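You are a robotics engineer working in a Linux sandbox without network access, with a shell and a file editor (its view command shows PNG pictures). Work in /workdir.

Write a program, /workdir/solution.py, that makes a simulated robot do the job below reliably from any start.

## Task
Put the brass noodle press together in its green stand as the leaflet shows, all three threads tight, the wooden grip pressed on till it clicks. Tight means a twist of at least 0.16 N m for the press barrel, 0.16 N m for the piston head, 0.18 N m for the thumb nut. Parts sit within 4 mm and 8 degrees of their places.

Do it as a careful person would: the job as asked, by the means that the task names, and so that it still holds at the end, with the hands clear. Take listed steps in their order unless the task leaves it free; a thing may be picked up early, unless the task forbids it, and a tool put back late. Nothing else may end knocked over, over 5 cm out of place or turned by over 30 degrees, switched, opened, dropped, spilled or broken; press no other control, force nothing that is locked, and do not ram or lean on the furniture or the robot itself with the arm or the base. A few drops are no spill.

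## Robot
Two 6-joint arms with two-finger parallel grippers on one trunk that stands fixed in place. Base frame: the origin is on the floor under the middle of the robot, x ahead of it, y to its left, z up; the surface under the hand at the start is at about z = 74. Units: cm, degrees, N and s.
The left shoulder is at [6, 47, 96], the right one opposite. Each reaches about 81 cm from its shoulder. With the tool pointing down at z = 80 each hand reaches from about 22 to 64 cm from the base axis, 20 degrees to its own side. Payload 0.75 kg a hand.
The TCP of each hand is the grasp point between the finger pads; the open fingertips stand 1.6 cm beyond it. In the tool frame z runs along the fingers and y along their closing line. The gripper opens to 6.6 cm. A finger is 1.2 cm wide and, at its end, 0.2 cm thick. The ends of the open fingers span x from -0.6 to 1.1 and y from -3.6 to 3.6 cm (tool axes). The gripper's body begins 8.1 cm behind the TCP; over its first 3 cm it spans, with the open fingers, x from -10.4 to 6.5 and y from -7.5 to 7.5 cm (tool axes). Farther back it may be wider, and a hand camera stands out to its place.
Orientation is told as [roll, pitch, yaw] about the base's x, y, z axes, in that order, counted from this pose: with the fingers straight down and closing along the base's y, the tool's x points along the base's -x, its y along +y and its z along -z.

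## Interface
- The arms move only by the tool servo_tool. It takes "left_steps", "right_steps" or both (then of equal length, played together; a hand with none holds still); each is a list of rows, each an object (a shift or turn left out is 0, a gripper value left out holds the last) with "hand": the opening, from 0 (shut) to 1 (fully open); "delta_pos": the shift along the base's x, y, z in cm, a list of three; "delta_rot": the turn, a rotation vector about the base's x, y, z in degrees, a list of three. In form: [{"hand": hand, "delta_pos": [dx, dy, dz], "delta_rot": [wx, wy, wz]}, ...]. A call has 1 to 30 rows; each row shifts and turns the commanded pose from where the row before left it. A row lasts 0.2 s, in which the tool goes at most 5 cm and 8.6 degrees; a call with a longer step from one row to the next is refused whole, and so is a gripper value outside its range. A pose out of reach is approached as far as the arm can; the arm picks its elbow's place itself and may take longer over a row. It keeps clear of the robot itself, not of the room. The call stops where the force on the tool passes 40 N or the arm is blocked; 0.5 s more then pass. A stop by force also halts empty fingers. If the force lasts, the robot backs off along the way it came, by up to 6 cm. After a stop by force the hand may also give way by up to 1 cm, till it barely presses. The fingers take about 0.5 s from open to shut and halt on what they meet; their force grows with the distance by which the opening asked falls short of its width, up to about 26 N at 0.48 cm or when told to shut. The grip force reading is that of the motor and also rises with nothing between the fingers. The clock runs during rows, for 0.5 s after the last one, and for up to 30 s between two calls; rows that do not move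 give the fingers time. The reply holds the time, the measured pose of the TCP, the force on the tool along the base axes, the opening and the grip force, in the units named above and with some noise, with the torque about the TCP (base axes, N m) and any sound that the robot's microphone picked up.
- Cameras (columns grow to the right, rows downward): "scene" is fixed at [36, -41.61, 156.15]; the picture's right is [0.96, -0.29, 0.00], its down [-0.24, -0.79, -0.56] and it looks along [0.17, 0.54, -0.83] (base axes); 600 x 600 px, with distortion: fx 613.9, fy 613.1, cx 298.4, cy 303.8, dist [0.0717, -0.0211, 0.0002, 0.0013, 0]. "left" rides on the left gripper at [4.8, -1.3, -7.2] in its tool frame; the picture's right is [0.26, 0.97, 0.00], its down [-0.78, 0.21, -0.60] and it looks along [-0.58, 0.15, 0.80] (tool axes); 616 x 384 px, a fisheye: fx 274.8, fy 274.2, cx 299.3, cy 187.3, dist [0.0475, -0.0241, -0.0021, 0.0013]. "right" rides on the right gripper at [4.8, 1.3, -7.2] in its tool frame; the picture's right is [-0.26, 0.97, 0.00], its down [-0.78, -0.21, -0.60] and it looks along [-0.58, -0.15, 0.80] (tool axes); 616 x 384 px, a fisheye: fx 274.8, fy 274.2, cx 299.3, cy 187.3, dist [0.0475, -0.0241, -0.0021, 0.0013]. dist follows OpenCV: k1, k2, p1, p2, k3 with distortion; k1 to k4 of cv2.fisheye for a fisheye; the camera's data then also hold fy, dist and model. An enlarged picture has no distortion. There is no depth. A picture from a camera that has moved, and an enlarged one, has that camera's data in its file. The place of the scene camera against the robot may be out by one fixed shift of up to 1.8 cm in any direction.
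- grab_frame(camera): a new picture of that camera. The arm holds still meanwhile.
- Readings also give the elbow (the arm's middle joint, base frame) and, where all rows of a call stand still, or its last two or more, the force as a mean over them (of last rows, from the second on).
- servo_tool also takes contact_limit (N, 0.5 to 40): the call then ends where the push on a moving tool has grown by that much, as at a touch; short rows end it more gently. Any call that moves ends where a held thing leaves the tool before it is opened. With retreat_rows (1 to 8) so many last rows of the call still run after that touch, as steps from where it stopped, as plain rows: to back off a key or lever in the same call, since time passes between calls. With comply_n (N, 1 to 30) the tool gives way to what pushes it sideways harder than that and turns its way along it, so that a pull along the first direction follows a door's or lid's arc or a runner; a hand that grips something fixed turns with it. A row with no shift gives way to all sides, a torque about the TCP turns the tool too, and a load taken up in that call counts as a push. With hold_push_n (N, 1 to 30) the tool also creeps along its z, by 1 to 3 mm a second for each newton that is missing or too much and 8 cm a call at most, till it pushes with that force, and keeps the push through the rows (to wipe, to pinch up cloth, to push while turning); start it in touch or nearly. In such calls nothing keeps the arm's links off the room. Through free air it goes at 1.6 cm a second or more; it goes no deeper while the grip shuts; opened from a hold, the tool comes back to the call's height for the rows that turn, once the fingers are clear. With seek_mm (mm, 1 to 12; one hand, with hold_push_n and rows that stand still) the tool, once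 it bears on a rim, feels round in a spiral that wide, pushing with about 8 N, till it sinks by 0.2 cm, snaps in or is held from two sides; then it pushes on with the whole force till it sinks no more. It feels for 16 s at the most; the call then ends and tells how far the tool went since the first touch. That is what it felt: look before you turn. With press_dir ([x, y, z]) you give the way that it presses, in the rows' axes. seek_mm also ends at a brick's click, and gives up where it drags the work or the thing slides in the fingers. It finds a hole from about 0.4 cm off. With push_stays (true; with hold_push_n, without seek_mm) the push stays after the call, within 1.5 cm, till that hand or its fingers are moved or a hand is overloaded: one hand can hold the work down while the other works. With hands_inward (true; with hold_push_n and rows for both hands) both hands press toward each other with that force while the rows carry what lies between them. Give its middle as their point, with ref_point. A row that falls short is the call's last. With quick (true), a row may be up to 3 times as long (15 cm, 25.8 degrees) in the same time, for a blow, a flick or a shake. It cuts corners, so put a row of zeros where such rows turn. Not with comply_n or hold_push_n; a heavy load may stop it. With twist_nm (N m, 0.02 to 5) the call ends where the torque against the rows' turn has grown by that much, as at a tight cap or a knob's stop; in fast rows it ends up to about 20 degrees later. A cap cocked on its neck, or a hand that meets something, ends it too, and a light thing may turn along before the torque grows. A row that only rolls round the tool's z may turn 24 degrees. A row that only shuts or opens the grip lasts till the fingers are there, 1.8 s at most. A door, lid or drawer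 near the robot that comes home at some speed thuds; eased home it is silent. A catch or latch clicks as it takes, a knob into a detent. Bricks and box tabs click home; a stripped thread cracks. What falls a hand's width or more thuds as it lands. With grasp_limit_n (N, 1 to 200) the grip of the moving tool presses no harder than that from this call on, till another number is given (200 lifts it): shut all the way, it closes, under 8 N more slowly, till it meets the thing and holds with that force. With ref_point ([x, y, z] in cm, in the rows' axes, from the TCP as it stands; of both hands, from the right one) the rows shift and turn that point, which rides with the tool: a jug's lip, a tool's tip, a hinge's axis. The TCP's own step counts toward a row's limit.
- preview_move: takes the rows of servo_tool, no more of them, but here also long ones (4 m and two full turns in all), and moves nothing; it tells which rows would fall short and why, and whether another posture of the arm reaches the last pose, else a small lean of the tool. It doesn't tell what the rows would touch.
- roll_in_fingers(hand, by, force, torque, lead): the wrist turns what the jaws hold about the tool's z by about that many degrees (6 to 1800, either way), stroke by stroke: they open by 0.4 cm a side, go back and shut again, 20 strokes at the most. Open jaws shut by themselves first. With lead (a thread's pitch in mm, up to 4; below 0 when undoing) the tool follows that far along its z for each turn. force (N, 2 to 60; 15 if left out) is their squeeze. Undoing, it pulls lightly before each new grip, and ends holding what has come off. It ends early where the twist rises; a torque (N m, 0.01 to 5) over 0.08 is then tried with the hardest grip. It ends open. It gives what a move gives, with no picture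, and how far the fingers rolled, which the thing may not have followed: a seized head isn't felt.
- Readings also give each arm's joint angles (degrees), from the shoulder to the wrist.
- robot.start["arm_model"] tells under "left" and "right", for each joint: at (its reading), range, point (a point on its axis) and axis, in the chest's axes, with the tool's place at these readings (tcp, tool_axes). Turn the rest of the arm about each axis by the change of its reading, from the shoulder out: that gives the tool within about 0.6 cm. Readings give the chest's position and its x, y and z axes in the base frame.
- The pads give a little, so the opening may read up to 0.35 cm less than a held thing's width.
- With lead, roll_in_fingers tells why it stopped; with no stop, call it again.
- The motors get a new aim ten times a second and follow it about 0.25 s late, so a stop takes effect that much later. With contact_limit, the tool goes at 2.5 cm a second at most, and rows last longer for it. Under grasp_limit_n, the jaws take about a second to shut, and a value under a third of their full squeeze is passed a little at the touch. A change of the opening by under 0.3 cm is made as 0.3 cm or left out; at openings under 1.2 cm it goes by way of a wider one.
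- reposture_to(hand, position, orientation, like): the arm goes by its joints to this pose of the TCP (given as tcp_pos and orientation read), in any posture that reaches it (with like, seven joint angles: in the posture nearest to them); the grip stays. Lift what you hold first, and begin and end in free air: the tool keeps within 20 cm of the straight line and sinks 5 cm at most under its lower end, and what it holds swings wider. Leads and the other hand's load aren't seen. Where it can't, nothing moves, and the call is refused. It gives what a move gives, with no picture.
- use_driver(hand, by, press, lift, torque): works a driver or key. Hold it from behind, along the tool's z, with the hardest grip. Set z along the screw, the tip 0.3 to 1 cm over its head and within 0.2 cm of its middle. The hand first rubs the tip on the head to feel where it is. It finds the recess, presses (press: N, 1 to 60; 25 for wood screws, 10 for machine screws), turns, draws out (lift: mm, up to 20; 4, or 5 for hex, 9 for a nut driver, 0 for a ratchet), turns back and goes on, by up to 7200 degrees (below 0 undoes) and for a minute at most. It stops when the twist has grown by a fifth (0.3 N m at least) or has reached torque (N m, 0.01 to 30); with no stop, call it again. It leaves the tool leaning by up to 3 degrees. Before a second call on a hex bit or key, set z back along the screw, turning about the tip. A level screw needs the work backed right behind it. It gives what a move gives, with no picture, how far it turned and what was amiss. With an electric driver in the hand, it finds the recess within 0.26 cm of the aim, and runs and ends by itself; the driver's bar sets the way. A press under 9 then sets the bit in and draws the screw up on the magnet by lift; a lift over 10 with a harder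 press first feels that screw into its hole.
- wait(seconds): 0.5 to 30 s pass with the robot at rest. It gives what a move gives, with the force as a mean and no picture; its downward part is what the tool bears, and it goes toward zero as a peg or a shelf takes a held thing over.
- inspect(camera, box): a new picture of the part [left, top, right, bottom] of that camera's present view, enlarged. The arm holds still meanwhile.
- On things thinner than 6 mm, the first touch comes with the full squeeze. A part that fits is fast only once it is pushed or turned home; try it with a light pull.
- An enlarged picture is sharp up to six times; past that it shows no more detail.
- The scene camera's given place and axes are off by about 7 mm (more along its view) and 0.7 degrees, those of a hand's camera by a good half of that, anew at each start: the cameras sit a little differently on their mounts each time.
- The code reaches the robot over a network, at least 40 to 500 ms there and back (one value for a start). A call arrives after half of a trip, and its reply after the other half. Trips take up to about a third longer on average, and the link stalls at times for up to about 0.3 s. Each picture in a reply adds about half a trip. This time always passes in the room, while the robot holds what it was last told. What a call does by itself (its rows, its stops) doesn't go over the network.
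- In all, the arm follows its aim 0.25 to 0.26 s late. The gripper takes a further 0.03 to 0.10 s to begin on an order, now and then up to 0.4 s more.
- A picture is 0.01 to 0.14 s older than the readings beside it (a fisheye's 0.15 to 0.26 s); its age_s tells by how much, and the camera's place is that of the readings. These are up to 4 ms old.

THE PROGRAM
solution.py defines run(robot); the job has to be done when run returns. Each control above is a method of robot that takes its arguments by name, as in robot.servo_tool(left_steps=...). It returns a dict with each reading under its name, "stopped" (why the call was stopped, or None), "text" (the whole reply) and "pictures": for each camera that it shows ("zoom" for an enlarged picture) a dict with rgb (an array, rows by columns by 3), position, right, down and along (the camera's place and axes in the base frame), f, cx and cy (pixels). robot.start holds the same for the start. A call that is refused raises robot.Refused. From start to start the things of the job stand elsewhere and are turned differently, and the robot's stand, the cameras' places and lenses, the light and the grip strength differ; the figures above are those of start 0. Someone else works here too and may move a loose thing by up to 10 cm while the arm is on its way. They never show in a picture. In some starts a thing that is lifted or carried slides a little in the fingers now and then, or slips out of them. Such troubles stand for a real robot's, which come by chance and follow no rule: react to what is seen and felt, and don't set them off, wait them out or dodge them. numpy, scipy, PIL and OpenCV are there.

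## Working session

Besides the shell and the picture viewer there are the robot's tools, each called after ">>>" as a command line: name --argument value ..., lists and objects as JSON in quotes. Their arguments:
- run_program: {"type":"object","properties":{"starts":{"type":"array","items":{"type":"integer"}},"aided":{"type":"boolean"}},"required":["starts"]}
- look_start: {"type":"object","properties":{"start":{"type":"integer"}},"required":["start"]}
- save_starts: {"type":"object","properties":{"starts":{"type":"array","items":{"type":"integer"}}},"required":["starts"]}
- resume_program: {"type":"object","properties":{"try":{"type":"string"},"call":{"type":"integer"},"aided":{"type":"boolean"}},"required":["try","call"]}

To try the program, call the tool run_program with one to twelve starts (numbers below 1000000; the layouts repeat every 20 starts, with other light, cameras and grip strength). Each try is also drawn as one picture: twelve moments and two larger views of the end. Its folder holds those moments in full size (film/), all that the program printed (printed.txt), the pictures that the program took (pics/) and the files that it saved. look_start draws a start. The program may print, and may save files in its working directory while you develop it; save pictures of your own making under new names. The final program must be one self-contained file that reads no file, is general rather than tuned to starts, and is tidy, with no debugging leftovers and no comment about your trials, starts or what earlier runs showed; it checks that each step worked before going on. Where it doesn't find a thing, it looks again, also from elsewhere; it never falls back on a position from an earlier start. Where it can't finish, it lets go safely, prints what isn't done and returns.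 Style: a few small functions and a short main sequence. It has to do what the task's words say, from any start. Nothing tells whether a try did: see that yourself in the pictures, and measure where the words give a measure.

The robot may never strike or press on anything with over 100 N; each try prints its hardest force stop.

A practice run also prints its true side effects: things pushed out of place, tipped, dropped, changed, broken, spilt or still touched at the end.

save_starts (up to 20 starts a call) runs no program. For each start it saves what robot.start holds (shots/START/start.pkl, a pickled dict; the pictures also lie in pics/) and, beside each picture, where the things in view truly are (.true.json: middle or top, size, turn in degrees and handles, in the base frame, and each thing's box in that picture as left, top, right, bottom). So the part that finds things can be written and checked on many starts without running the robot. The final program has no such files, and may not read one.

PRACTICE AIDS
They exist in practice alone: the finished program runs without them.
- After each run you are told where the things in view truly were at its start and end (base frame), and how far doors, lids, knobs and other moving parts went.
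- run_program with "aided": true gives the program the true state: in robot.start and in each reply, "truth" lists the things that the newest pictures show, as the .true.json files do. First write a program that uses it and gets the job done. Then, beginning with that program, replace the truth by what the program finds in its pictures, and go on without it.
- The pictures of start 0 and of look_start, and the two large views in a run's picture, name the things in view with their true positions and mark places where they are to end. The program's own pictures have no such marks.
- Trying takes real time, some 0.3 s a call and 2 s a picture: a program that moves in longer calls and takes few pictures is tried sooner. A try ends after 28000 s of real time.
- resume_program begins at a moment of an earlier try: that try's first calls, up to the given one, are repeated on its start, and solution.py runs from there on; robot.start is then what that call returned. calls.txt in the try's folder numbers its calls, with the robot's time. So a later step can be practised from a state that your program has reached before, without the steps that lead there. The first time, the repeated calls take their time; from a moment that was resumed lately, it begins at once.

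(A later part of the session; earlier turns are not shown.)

```bash
cd /workdir; cat src/f_job.py
```

```text
# ---------------------------------------------------------------- putting parts in place

@dataclass
class Part:
    base: str           # what it goes on
    seat: tuple         # where its foot rests once it is set down, in the axes of that thing
    leans: tuple        # how far the fingers may lean from plumb
    height: float       # how far over its foot they hold it
    back: float         # how far the TCP stays short of its axis
    width: float        # how wide it is there
    drop: float = 0.0   # how far over its seat the fingers have to let it go
    period: int = 5     # it fits again after a turn by so many degrees
    pitch: float = 0.0  # of its thread

    @property
    def opening(self):
        return min(self.width + 2.2, 6.6)


PARTS = {
    "ring": Part("stand", (0, 0, 1.4), (25, 35, 43), 1.4, 1.3, 5.76, drop=0.3, period=180),
    "disc": Part("ring", (0, 0, 0.3), (25, 35, 43), 0.2, 1.4, 4.8, drop=1.7),
    "barrel": Part("ring", (0, 0, 1.1), (25, 35, 45), 7.8, 1.0, 4.96, pitch=0.2),
    "head": Part("barrel", (0, 0, 6.5), (43, 52), 2.5, 0.9, 5.78, pitch=0.2),
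    "crank": Part("head", (0, 0, 10.1), (47, 51), 1.4, 0.9, 2.26, period=360),
    "washer": Part("head", (0, 0, 11.6), (43, 47), 0.5, 1.0, 2.16, drop=0.75),
    "nut": Part("head", (0, 0, 12.5), (43, 47), 1.3, 0.9, 2.55, pitch=0.1),
    "grip": Part("crank", (5.2, 0, 0.8), (43, 52), 2.4, 0.6, 2.1),
}


def seat(bench, name, turn=0):
    """The pose of a part that is set down in its place."""
    part = PARTS[name]
    return pose(apply(bench[part.base].pose, part.seat), UP * (bearing(bench["stand"].pose[:, 0]) + turn))


def room(hand, T, points):
    """The least distance between the blocks of a hand at pose T and the given points."""
    points = apply(inv(T), points[norm(points - T[:3, 3], axis=1) < 22])
    return min(block.distance(points).min(initial=9) for block in hand)


def strain(arm, T, part, points):
    """Grows as coming down to a grasp nears the arm's limits or the given points; over 1 it is unsafe."""
    hands = gripper(part.width), gripper(part.opening)
    clear = min(room(hand, raised(T, dz), points) for hand in hands for dz in (0, 2, 5, 9))
    return np.exp(-min(arm.ease(T), arm.ease(raised(T, 5))) / 8) + np.exp(-(clear + 0.3) / 0.5)


def grasps(bench, name, arm, lean):
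    """The ways for an arm to take a part and bring it to its seat: (cost, arm, hand pose, turn in the seat)."""
    part, thing, goal = PARTS[name], bench[name], seat(bench, name)
    points, own = np.vstack([other.outline() for other in bench.others(name)]), thing.outline(1)
    grasp, place = apply(thing.pose, UP * part.height), apply(goal, UP * (part.height + part.drop))
    costs = {swing: strain(arm, leaning(place, lean, arm.facing(place) + swing, part.back), part, points)
             for swing in range(-90, 91, 5)}
    for heading in arm.facing(grasp) + np.arange(-110, 111, 5):
        T = leaning(grasp, lean, heading, part.back)
        cost = strain(arm, T, part, np.vstack([points, own]))
        swing = heading + bearing(goal[:, 0]) - bearing(thing.pose[:, 0]) - arm.facing(place)
        for turn in range(0, 360, part.period):
            yield cost + costs.get(5 * round(wrap(swing + turn) / 5), 9), arm, T, turn


def plan(bench, name):
    """The easiest grasp, by the nearer arm and with the part's usual lean unless that comes hard."""
    arms, options = sorted(bench.arms, key=lambda arm: norm(bench[name].pose[:3, 3] - arm.points[1])), []
    for arm, lean in product(arms, PARTS[name].leans):
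        options += grasps(bench, name, arm, lean)
        cost, *best = min(options, key=lambda option: option[0])
        if cost < 0.7:
            break
    if cost > 2:
        raise Trouble(f"no hand can bring the {name} to its place")
    return best


def locate(bench, name):
    """Looks at a part from above; if it is not where it was last seen, the board is searched anew."""
    for by_hand in (None, False, True):
        if by_hand is not None:
            bench.things.pop(name, None)
            survey(bench, [name], by_hand)
        if name in bench.things:
            arm = overlook(bench, bench[name].pose[:3, 3])
            if bench.look(arm.camera, name, 0.6, 0.3, 0.2, 2):
                return arm
    raise Trouble(f"the {name} is not to be seen")


def find_block(bench, arm):
    """Notes how the block under the washer lies, so that the fingers pass beside it."""
    washer, below = bench["washer"], raised(bench["washer"].pose, -0.8)
    view = arm.camera.view(arm.camera.box(washer.outline(), 2))
    view.screens.append((washer.solids[0], washer.pose))
    grain = view.grain(below)
    turns = [below @ pose(turn=UP * yaw) for yaw in range(0, 180, 3)]
    bench.things["block"] = Thing("block", max(turns, key=lambda T: view.agrees(grain, SHAPES["block"], T)), 1, 1, 1)


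def pick(bench, name):
    """Takes a part in hand; returns the turn that it is to have in its seat."""
    part, thing, (arm, T, turn) = PARTS[name], bench[name], plan(bench, name)
    take_turn(bench, arm).grip(part.opening)
    travel(bench, arm, raised(T, 4))
    for _ in range(2):
        before = thing.pose[:3, 3]
        if not bench.look(arm.camera, name, 0.12, 0.08, 0.15, 0.5):
            raise Trouble(f"the {name} is no longer under the hand")
        T = pose(thing.pose[:3, 3] - before) @ T
        point = apply(T, (0, 0, part.back))
        arm.settle(raised(T, 2), point + 2 * UP, 0.12)
    if arm.lower(T, point) > 1 or abs(arm.grip(0) + 0.1 - part.width) > 0.4:
        raise Trouble(f"the fingers missed the {name}")
    thing.ride(arm)
    return turn


def hand_over_seat(bench, name, turn, height):
    """The hand pose that has the held part plumb at a height over its seat, and the place of its foot then."""
    goal = raised(seat(bench, name, turn), height)
    return goal @ inv(bench[name].local), goal[:3, 3]


def set_down(bench, name, turn):
    """Lines the held part up over its seat by sight and lowers it; tells whether it went in."""
    part, thing, arm = PARTS[name], bench[name], bench[name].hand
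    hover = max(bench[part.base].outline()[:, 2].max() - seat(bench, name)[2, 3], part.drop) + 0.9
    for slack in (1, 0.15):
        if not bench.look(arm.camera, name, 0.25 * slack, 0.25 * slack, 3 * slack, 2 * slack):
            raise Trouble(f"the {name} is not seen in the hand")
        bench.look(arm.camera, part.base, 0.15 * slack, 0.05, 0.2, 2 * slack)
        arm.settle(*hand_over_seat(bench, name, turn, hover), 0.1 if slack == 1 else 0.05)
    arm.lower(*hand_over_seat(bench, name, turn, part.drop))
    bench.look(arm.camera, name, 0.15, 0.2, 2, 1)
    return seated(bench, name, part.drop)


def seated(bench, name, height=0.0):
    T, goal, period = bench[name].pose, raised(seat(bench, name), height), PARTS[name].period
    miss = gap(goal, T)
    return norm(miss[:2]) < 0.35 and miss[2] < 0.3 and tilt_of(T) < 5 and abs(wrap(miss[5], period)) < 5


def press_home(bench, name):
    """Presses the held part down, a little harder with each step, till it is heard to snap on."""
    arm, place = bench[name].hand, seat(bench, name)[:3, 3]
    for _ in range(25):
        miss = place - bench[name].pose[:3, 3]
        arm.move(arm.shifted([*(0.8 * miss[:2]), -0.4]))
        if any(sound in arm.reply["text"] for sound in ("snap", "click")):
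            return
    raise Trouble(f"the {name} does not click")


def place(bench, name, turn):
    part, thing, arm = PARTS[name], bench[name], bench[name].hand
    above = bench[part.base].outline()[:, 2].max() - seat(bench, name)[2, 3] + 3
    travel(bench, arm, hand_over_seat(bench, name, turn, above)[0])
    for _ in range(3):
        if set_down(bench, name, turn):
            break
        arm.go(raised(arm.pose, seat(bench, name)[2, 3] + above - thing.pose[2, 3]))
    else:
        raise Trouble(f"the {name} does not go into its place")
    if name == "grip":
        press_home(bench, name)
        arm.go(raised(arm.pose, 0.05))
    thing.ride(None)
    thing.pose = seat(bench, name, turn)
    arm.grip(min(part.width + 1.5, 6.6))
    arm.go(raised(arm.pose, 2.5))
    if not (bench.look(arm.camera, name, 0.15, 0.15, 1, 2) and seated(bench, name)):
        raise Trouble(f"the {name} is not in its place")


def let_go(bench):
    """Leaves both hands empty and clear; a part that is still held goes back to where it was taken from."""
    for thing in bench.things.values():
        if arm := thing.hand:
            if arm.grip(0) > 1:
                T = thing.origin @ inv(thing.local)
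                travel(bench, arm, raised(T, 2))
                arm.settle(raised(T, 1), thing.origin[:3, 3] + UP, 0.15)
                arm.lower(T, thing.origin[:3, 3])
            thing.hand, thing.pose = None, thing.origin
    for arm in bench.arms:
        if arm["opening"] < 6.4:
            arm.grip(min(arm["opening"] + 1.5, 6.6))
        park(bench, arm)
        arm.grip(6.6)


def fit(bench, name):
    """Brings a part to its seat, unless it is there already."""
    arm = locate(bench, name)
    if name == "washer":
        find_block(bench, arm)
    if not seated(bench, name):
        place(bench, name, pick(bench, name))


# ---------------------------------------------------------------- threads

THREAD = 0.62  # how far a threaded part sinks from its seat till it is tight
TWIST = 0.13   # N m, the rise that tells the end of a thread
NIP = 15       # a stroke so short that slipping fingers cannot tip the work


def plan_strokes(bench, name):
    """The arm, the lean and the first and last heading that give a long and safe stroke round a part."""
    part, options = PARTS[name], []
    points = np.vstack([thing.outline() for thing in bench.things.values()])
    axis, hand = apply(bench[name].pose, UP * (part.height - THREAD)), gripper(part.opening)
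    points = points[norm(points - axis, axis=1) > part.width / 2 + 1]
    for arm, lean in product(bench.arms, range(30, 51, 2)):
        margins = []
        for heading in arm.facing(axis) + np.arange(45, -46, -15):
            T = leaning(axis, lean, heading, part.back)
            margin = min(arm.ease(T), arm.ease(raised(T, 2)), 15 * room(hand, T, points))
            margins = margins + [margin] if margin > 3 else []
            if (span := 15 * (len(margins) - 1)) >= 30:
                options.append((span + 3 * min(margins), arm, lean, heading + span, heading))
    if not options:
        raise Trouble(f"no hand can turn the {name}")
    return max(options, key=lambda option: option[0])[1:]


@dataclass
class Wrench:
    """A leaning hand that works round the upright axis through a point of a threaded part."""
    name: str
    arm: Arm
    lean: float
    point: np.ndarray

    def at(self, heading, sink=0.0):
        return leaning(self.point - UP * sink, self.lean, heading, PARTS[self.name].back)

    def arc(self, turn, sink=0.0):
        """Joint aims for a turn from where the hand is. Sinking a little keeps the work down in its stand."""
        start, turns = bearing(self.arm.pose[:, 2]), np.linspace(0, turn, int(abs(turn) / 5) + 2)[1:]
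        return self.arm.course([self.at(start + turn, sink * min(abs(turn) / 15, 1)) for turn in turns])

    def swing(self, heading):
        """Swings the open hand to a heading, again and with a truer aim if it ends off the axis."""
        arm, T = self.arm, self.at(heading)
        for _ in range(6):
            if heading - bearing(arm.pose[:, 2]) < 10:
                arm.move(*self.arc(heading - 20 - bearing(arm.pose[:, 2])))
            arm.move(*self.arc(heading - bearing(arm.pose[:, 2])))
            miss = arm.miss(T, self.point)
            arm.trim += 0.6 * (arm.reach(T, arm.q) - arm.q)
            if norm(miss[:2]) < 0.25 and abs(miss[2]) < 0.25:
                return
        raise Trouble("the hand does not come back to the start of its stroke")

    def stroke(self, turn, **limit):
        """Grips the part, turns it clockwise and lets go: (degrees turned, whether the twist ended the stroke)."""
        arm, part = self.arm, PARTS[self.name]
        if abs(arm.grip(0) + 0.1 - part.width) > 0.4:
            raise Trouble(f"the fingers missed the {self.name}")
        before = arm.pose
        arm.send(self.arc(-turn, 0.3), **limit)
        turned, firm = -gap(before, arm.pose)[5], "torque" in str(arm.reply["stopped"])
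        arm.grip(part.opening)
        return turned, firm


def sunk(bench, arm, name):
    """Looks how far a part has gone down its thread."""
    if not (bench.look(arm.camera, name, 0.15, 0.2, 0.3) and tilt_of(bench[name].pose) < 5):
        raise Trouble(f"the {name} is not seen upright in its place")
    return seat(bench, name)[2, 3] - bench[name].pose[2, 3]


def run_down(wrench, first, last, rest):
    """Turns a part down the rest of its thread, till the twist rises at two headings; tells whether it did."""
    pitch, top, total = PARTS[wrench.name].pitch, wrench.point, 0
    span, firm = first - last, False
    while total < 360 * (2 * rest / pitch + 1):
        was_firm, (turned, firm) = firm, wrench.stroke(span, twist_nm=TWIST)
        if was_firm and firm:
            return True
        total, span = total + max(turned, NIP), NIP if firm else min(span + 10, first - last)
        wrench.point = top - UP * min(total / 360 * pitch, rest)
        wrench.swing(last + 20 if firm and turned < 30 else first)
    return False


def tighten(bench, name):
    """Screws a part down and nips it up with short strokes, in which the fingers slip at well over the twist asked."""
    part, thing = PARTS[name], bench[name]
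    sunk(bench, overlook(bench, thing.pose[:3, 3]), name)
    arm, lean, first, last = plan_strokes(bench, name)
    wrench = Wrench(name, arm, lean, apply(thing.pose, UP * (part.height + 2.5)))
    take_turn(bench, arm).grip(part.opening)
    travel(bench, arm, wrench.at(first))
    rest = max(THREAD - sunk(bench, arm, name), 0)
    wrench.point = apply(thing.pose, UP * part.height)
    arm.settle(wrench.at(first, -2), wrench.point + 2 * UP, 0.12)
    if arm.lower(wrench.at(first), wrench.point) > 0.5:
        raise Trouble(f"the fingers do not get down to the {name}")
    firm = run_down(wrench, first, last, rest)
    for _ in range(3):
        wrench.swing(first)
        wrench.stroke(NIP)
    arm.go(raised(arm.pose, 3))
    thing.pose = raised(thing.pose, -rest)
    if sunk(bench, arm, name) < THREAD / 2 or not firm:
        raise Trouble(f"the {name} is not tight")


# ---------------------------------------------------------------- the job

def attempt(step, bench, name):
    """Does a step, and after a mishap clears the hands and begins it anew."""
    for _ in range(4):
        try:
            return step(bench, name)
        except Trouble as trouble:
            print(f"{trouble}; trying again")
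            let_go(bench)
    step(bench, name)


def run(robot):
    bench, to_do = Bench(robot), list(PARTS)
    try:
        seek_stand(bench)
        calibrate(bench)
        survey(bench, PARTS)
        for name, part in PARTS.items():
            attempt(fit, bench, name)
            if part.pitch:
                attempt(tighten, bench, name)
            to_do.remove(name)
    except (Trouble, robot.Refused) as trouble:
        print(f"{trouble}. Not done: {', '.join(to_do)}")
    try:
        let_go(bench)
    except (Trouble, robot.Refused) as trouble:
        print(f"The hands are not clear: {trouble}")
```

```bash
cd /workdir; cat dev/wrap.py dev/ladder.py dev/y2.py res.sh mk.sh dev/lib.py dev/show.py; ls runs | tail -20
```

```text
# ======== development hooks
import pickle, time, builtins
np.set_printoptions(precision=2, suppress=True, linewidth=200)
NOTES = open("notes.txt", "w", buffering=1)
def note(*a): print(*a, file=NOTES)
class Log:
    def __init__(s, r): s.r = r; s.start = r.start; s.Refused = r.Refused; s.log = [('start', {}, {k: v for k, v in r.start.items() if k != 'pictures'})]; s.truth = {}; s.last = r.start
    def __getattr__(s, n):
        def f(**k):
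            o = getattr(s.r, n)(**k); s.log.append((n, k, {a: b for a, b in o.items() if a != 'pictures'})); s.last = o
            if 'pictures' in o and 'zoom' in o['pictures']: s.pic = {a: b for a, b in o['pictures']['zoom'].items() if a != 'rgb'}
            if o.get('truth'): s.truth = {x['name'].split()[-1]: x for x in o['truth']}
            ex = [l for l in o['text'].split('\n') if l and not l.startswith(('left_', 'right_', 'time_s', 'chest', 'truth')) and 'f, cx and cy' not in l and 'joints allow' not in l]
            if ex and n not in ('grab_frame', 'inspect'): note('   >>', len(s.log) - 1, n, ' | '.join(ex)[:300])
            return o
        return f
LOOKS = []; G = {}
HALF = dict(stand=1.05, ring=.75, disc=.1, barrel=4.2, head=6.45, crank=1.85, washer=.15, nut=.9, grip=2.25)
def error(bench, name, T=None):
    t = G['robot'].truth.get(name); T = bench[name].pose if T is None else T
    if not t: return None
    S = pose((51.1, 4, 74.9), UP * -90) @ inv(bench['stand'].pose) @ T if G.get('cal') else T
    c = apply(S, UP * HALF[name]); e = c - t['centre']
    if tilt_of(S) < 2: e[2] = S[2, 3] - t['foot_top_z'][0]
    return np.r_[e, wrap(bearing(S[:, 0]) - t['yaw'], 180) if name in ('ring', 'crank', 'stand') else 0, tilt_of(S), t['tilt']]
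_refine = refine
def refine(view, thing, T):
    out = _refine(view, thing, T); G['fit'] = (view.pose, view.screens, thing.pose, thing.doubt, T, out); return out
_look = Bench.look
def look(self, camera, name, *slack):
    before = self[name].pose; ok = _look(self, camera, name, *slack); r = G['robot']; T, doubt, match = G['fit'][-1]
    e = error(self, name, T)
    note(f"  look {len(r.log)-1} {camera.name} {name} {'held' if self[name].hand else ''} {ok} m={match:.2f} moved", gap(before, T), 'sd', np.sqrt(doubt.diagonal()[:3]), 'ERR', e)
    LOOKS.append(dict(call=len(r.log) - 1, cam=camera.name, name=name, held=bool(self[name].hand), ok=ok, pic=r.pic, view=G['fit'][0], prior=G['fit'][2], doubt=G['fit'][3], start=G['fit'][4], T=T, match=match,
        others={t.name: t.pose for t in self.others(name)}, hand=camera.arm.pose if camera.arm else None, opening=float(camera.arm['opening']) if camera.arm else None, q=camera.arm.q if camera.arm else None,
        truth=r.truth.get(name), stand=self['stand'].pose, cal=G.get('cal'), err=e))
    return ok
Bench.look = look
def traced(f, after=None):
    def g(*a, **k):
        r = G['robot']; t0 = time.time(); n0 = len(r.log) - 1
        if len(a) > 1 and isinstance(a[1], str): G['part'] = a[1]
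        args = [x if isinstance(x, (str, int, float, bool)) else getattr(x, 'side', '') for x in a]
        note(f"{f.__name__} {args} call {n0} t={r.log[-1][2].get('time_s')}")
        try: out = f(*a, **k)
        except Trouble as e:
            note(f"{f.__name__} TROUBLE {e} call {len(r.log)-1}"); raise
        if after: after(out, *a)
        return out
    return g
def after_cal(out, bench):
    G['cal'] = True
    for a in bench.arms: note('  ', a.side, 'off', a.offset, 'mount', gap(a.camera.given, a.camera.mount))
    note('   stand', gap(pose((51.1, 4, 74.9), UP * -90), bench['stand'].pose))
def after_survey(out, bench, names, *a):
    S = pose((51.1, 4, 74.9), UP * -90) @ inv(bench['stand'].pose)
    for n in names: note('   found', n, (apply(S, bench[n].pose[:3, 3]), round(bearing((S @ bench[n].pose)[:, 0]))) if n in bench.things else None)
def keep(tag):
    def f(out, bench, *a):
        state = dict(things={n: (t.local, t.doubt, t.hand and t.hand.side, getattr(t, 'origin', None)) for n, t in bench.things.items()}, spots=bench.spots, scene=bench.scene.mount,
            arms={a.side: (a.offset, a.trim, a.aim, a.q, a.camera.given, a.camera.mount, {k: v for k, v in a.reply.items() if k != 'pictures'}) for a in bench.arms})
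        pickle.dump(state, open(f"state_{len(G['robot'].log)-1}_{tag}_{a[0] if a and isinstance(a[0], str) else ''}.pkl", 'wb'))
    return f
_calibrate = calibrate; calibrate = traced(calibrate, after_cal); survey = traced(survey, lambda *a: (after_survey(*a), keep('survey')(*a)))
locate = traced(locate); fit = traced(fit, keep('fit')); tighten = traced(tighten, keep('tight')); pick = traced(pick); place = traced(place); set_down = traced(set_down, lambda o, *a: note('   seated', o)); let_go = traced(let_go)
plan = traced(plan, lambda o, *a: note('   plan', o[0].side, 'heading', round(bearing(o[1][:, 2])), 'turn', o[2]))
plan_strokes = traced(plan_strokes, lambda o, *a: note('   strokes', o[0].side, o[1], round(o[2]), round(o[3])))
def arm_traced(name, show):
    f = getattr(Arm, name)
    def g(self, *a, **k):
        n0 = len(G['robot'].log); out = f(self, *a, **k); G.get('quiet') or note(f"    {name} {self.side} calls {n0}-{len(G['robot'].log)-1}", *show(self, out, *a, **k)); return out
    setattr(Arm, name, g)
arm_traced('settle', lambda s, o, T, p, w: ('miss', s.miss(T, p), 'rot', gap(s.pose, T)[3:]))
arm_traced('lower', lambda s, o, T, p: ('miss', s.miss(T, p), 'F', s['force']))
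arm_traced('grip', lambda s, o, w: (w, '->', o, tr()))
def tr():
    t = G['robot'].truth.get(G.get('part')); return f"TRUE {t['centre']} yaw {t['yaw']} tilt {t['tilt']}" if t else ''
def yaws(): return {n: t['yaw'] for n, t in G['robot'].truth.items() if n in ('ring', 'barrel', 'head', 'crank', 'nut')}
_stroke, _swing = Wrench.stroke, Wrench.swing
def stroke(self, turn, **k):
    r = G['robot']; n0 = len(r.log); y0 = yaws(); h = bearing(self.arm.pose[:, 2]); G['quiet'] = True
    try: out = _stroke(self, turn, **k)
    finally: G['quiet'] = False
    y1 = yaws(); names = ['nut', 'crank', 'head', 'barrel', 'ring'][{'nut': 0, 'head': 2, 'barrel': 3}[self.name]:]
    t = {x['name'].split()[-1]: x for x in r.log[-2][2].get('truth', [])}.get(self.name, {})
    note(f"    stroke {n0 + 1} {self.name} {self.arm.side} from {h:.0f} asked {turn:.0f} {k.get('twist_nm', '-')} hand {out[0]:.0f} {'STOP' if out[1] else ''} |", *[f"{n} {wrap(y0[n] - y1[n]):.0f}" for n in names if n in y0 and n in y1],
         '| tilt', t.get('tilt'), t.get('centre'), 'miss', self.arm.miss(self.at(bearing(self.arm.pose[:, 2])), self.point), 'grip', r.log[n0][2].get(self.arm.side + '_gripper_force'))
    return out
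def swing(self, heading):
    n0 = len(G['robot'].log); _swing(self, heading); n = len(G['robot'].log) - n0
    if n > 1: note(f"      swing to {heading:.0f} took {n}", self.arm.miss(self.at(heading), self.point), 'trim', self.arm.trim)
Wrench.stroke, Wrench.swing = stroke, swing
_go = Arm.go
def go(self, *path):
    _go(self, *path); GOES.append((len(G['robot'].log) - 1, self.side, gap(self.pose, path[-1]), self.q, self.trim.copy()))
Arm.go = go; GOES = []
_send = Arm.send
def send(self, aims, hand=None, **k):
    out = _send(self, aims, hand, **k); SENDS.append((len(G['robot'].log) - 1, self.side, self.aim, self.q, self.trim.copy())); return out
Arm.send = send; SENDS = []
_run = run
def run(robot):
    robot = G['robot'] = Log(robot); t0 = time.time(); pickle.dump(robot.start, open('start.pkl', 'wb'))
    try: (globals().get('experiment') or _run)(robot)
    finally:
        pickle.dump(robot.log, open('log.pkl', 'wb')); pickle.dump(SENDS, open('sends.pkl', 'wb')); pickle.dump(GOES, open('goes.pkl', 'wb')); pickle.dump(LOOKS, open('looks.pkl', 'wb')); print('calls', len(robot.log), 'real', round(time.time() - t0))
def restore(robot, path):
    state = pickle.load(open(path, 'rb')); first = pickle.load(open(state_start(path), 'rb'))
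    start = robot.start; robot.start = first; bench = Bench(robot); robot.start = start
    bench.spots, bench.scene.mount = state['spots'], state['scene']; G['cal'] = True
    for a in bench.arms: a.offset, a.trim, a.aim, a.q, a.camera.given, a.camera.mount, a.reply = state['arms'][a.side]
    for n, (T, doubt, hand, origin) in state['things'].items():
        t = bench.things[n] = Thing(n, T, 1, 1, 1); t.doubt = doubt; t.origin = origin; t.hand = next((a for a in bench.arms if a.side == hand), None)
    return bench
def state_start(path): return path.rsplit('/', 1)[0] + '/start.pkl'

_run_down = run_down
def run_down(wrench, first, last, rest):
    out = _run_down(wrench, first, last, rest)
    if out and int(G['robot'].start['left_tcp_pos'][0] * 100) % 2:
        note('   nip before ladder')
        for _ in range(3): wrench.swing(first); wrench.stroke(NIP)
        note('   ladder')
        for h in (first, first - 37, last + 20):
            for t in (0.2, 0.3, 0.42):
                wrench.swing(h)
                if not wrench.stroke(NIP, twist_nm=t)[1]: break
        note('   ladder done')
    return out

def experiment(robot):
    bench = restore(robot, STATE); left = list(PARTS)[list(PARTS).index(FIRST):]
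    try:
        for name in left:
            if not (name == FIRST and SKIP): attempt(fit, bench, name)
            if PARTS[name].pitch: attempt(tighten, bench, name)
            if name == LAST: break
        let_go(bench)
    except Trouble as trouble: print(trouble)
#!/bin/sh
# res.sh statefile first last skipfit
cd /workdir; echo "STATE,FIRST,LAST,SKIP='/workdir/$1','$2','$3',${4:-0}" > /tmp/cfg.py; ./mk.sh dev/wrap.py /tmp/cfg.py dev/y2.py
#!/bin/sh
# mk.sh [extra files]: builds solution.py from src, with development hooks if any file is named
cd /workdir; cat src/*.py "$@" > solution.py; python3 -m py_compile solution.py
import pickle,json,time,glob,sys,os,types
exec(''.join(open(f).read() for f in sorted(glob.glob('/workdir/src/*.py'))))
np.set_printoptions(precision=2,suppress=True,linewidth=200)
TRUE=dict(ring=(48.1,20,74.9,-80),disc=(48.1,31,75.9,-90),crank=(47.1,-13.2,74.9,-78),washer=(47.1,-24,75.7,-90),barrel=(61.1,24,74.9,-105),head=(62.1,-13,74.9,-90),nut=(55.1,-24,74.9,-90),grip=(63.1,-24,74.9,-90),stand=(51.1,4,74.9,-90))
TP={k:pose(v[:3],(0,0,v[3])) for k,v in TRUE.items()}
def load(f):
    p=json.load(open(f.replace('.png','.json'))); p['rgb']=cv2.imread(f)[...,::-1].copy(); return p
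def draw(v,solids,T,im=None,col=(0,255,255)):
    if im is None: im=np.clip(v.image,0,255).astype(np.uint8)[...,::-1].copy()
    P,n=v.edges(solids,T,v.screens)
    for p in v.pixels(apply(T,P)):
        if abs(p).max()<5000: cv2.circle(im,tuple(np.round(p*16).astype(int)),16,col,-1,cv2.LINE_AA,4)
    return im
def label(im,t):
    cv2.putText(im,t,(4,22),0,.7,(0,0,0),4,cv2.LINE_AA); cv2.putText(im,t,(4,22),0,.7,(255,255,255),1,cv2.LINE_AA); return im
def mont(ims,cols,size=400,out='/tmp/m.png'):
    ims=[cv2.resize(np.pad(i,((0,max(i.shape[:2])-i.shape[0]),(0,max(i.shape[:2])-i.shape[1]),(0,0))),(size,size),interpolation=cv2.INTER_AREA) for i in ims]; ims+=[ims[0]*0]*(-len(ims)%cols)
    cv2.imwrite(out,np.vstack([np.hstack(ims[i:i+cols]) for i in range(0,len(ims),cols)]))
def fake(n): return types.SimpleNamespace(start=pickle.load(open(f'/workdir/shots/{n}/start.pkl','rb')))
def restore(path):
    state=pickle.load(open(path,'rb')); own=path.rsplit('/',1)[0]+'/start.pkl'; bench=Bench(types.SimpleNamespace(start=pickle.load(open(own,'rb'))) if os.path.exists(own) else fake(int(path.split('_start')[1].split('/')[0])))
    bench.spots, bench.scene.mount = state['spots'], state['scene']
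    for a in bench.arms: a.offset, a.trim, a.aim, a.q, a.camera.given, a.camera.mount, a.reply = state['arms'][a.side]
    for n, (T, doubt, hand, origin) in state['things'].items():
        t = bench.things[n] = Thing(n, T, 1, 1, 1); t.doubt = doubt; t.origin = origin; t.hand = next((a for a in bench.arms if a.side == hand), None)
    return bench
exec(open('/workdir/dev/lib.py').read())
_o={}
def pic_of(run,pic):
    if run not in _o:
        _o[run]={}
        for f in sorted(glob.glob(run+'/pics/*_zoom.json')):
            j=json.load(open(f)); _o[run][(*j['position'],j['cx'],j['cy'],j['age_s'])]=f[:-4]+'png'
    return _o[run][(*map(float,pic['position']),pic['cx'],pic['cy'],pic['age_s'])]
def view_of(run,L):
    p=dict(L['pic']); p['rgb']=cv2.imread(pic_of(run,p))[...,::-1].copy()
    sc=[(f,L['hand']) for f in gripper(L['opening'])[:2]] if L['hand'] is not None else []
    return View(p,L['view'],sc+[(s,T) for n,T in L['others'].items() for s in SHAPES[n]])
def looks(pat):
    out=[]
    for run in sorted(glob.glob('/workdir/runs/'+pat+'*')):
        if os.path.exists(run+'/looks.pkl'): out+=[dict(L,run=run) for L in pickle.load(open(run+'/looks.pkl','rb'))]
    return out
if __name__=='__main__' and 'show' in sys.argv[0]:
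    a,b=int(sys.argv[2]),int(sys.argv[3]); ims=[]
    for L in looks(sys.argv[1]):
        if a<=L['call']<=b:
            v=view_of(L['run'],L); ims.append(label(draw(v,SHAPES[L['name']],L['T']),f"{L['call']} {L['name']} {L['match']:.2f}"))
    cols=int(sys.argv[4]) if len(sys.argv)>4 else 4
    mont(ims,cols,int(sys.argv[5]) if len(sys.argv)>5 else 400)
036_start0
036_start14
036_start15
036_start16
036_start17
036_start2
036_start4
036_start7
037_start0
037_start1
037_start16
037_start17
037_start18
037_start19
037_start3
037_start4
037_start5
037_start7
037_start8
037_start9
```

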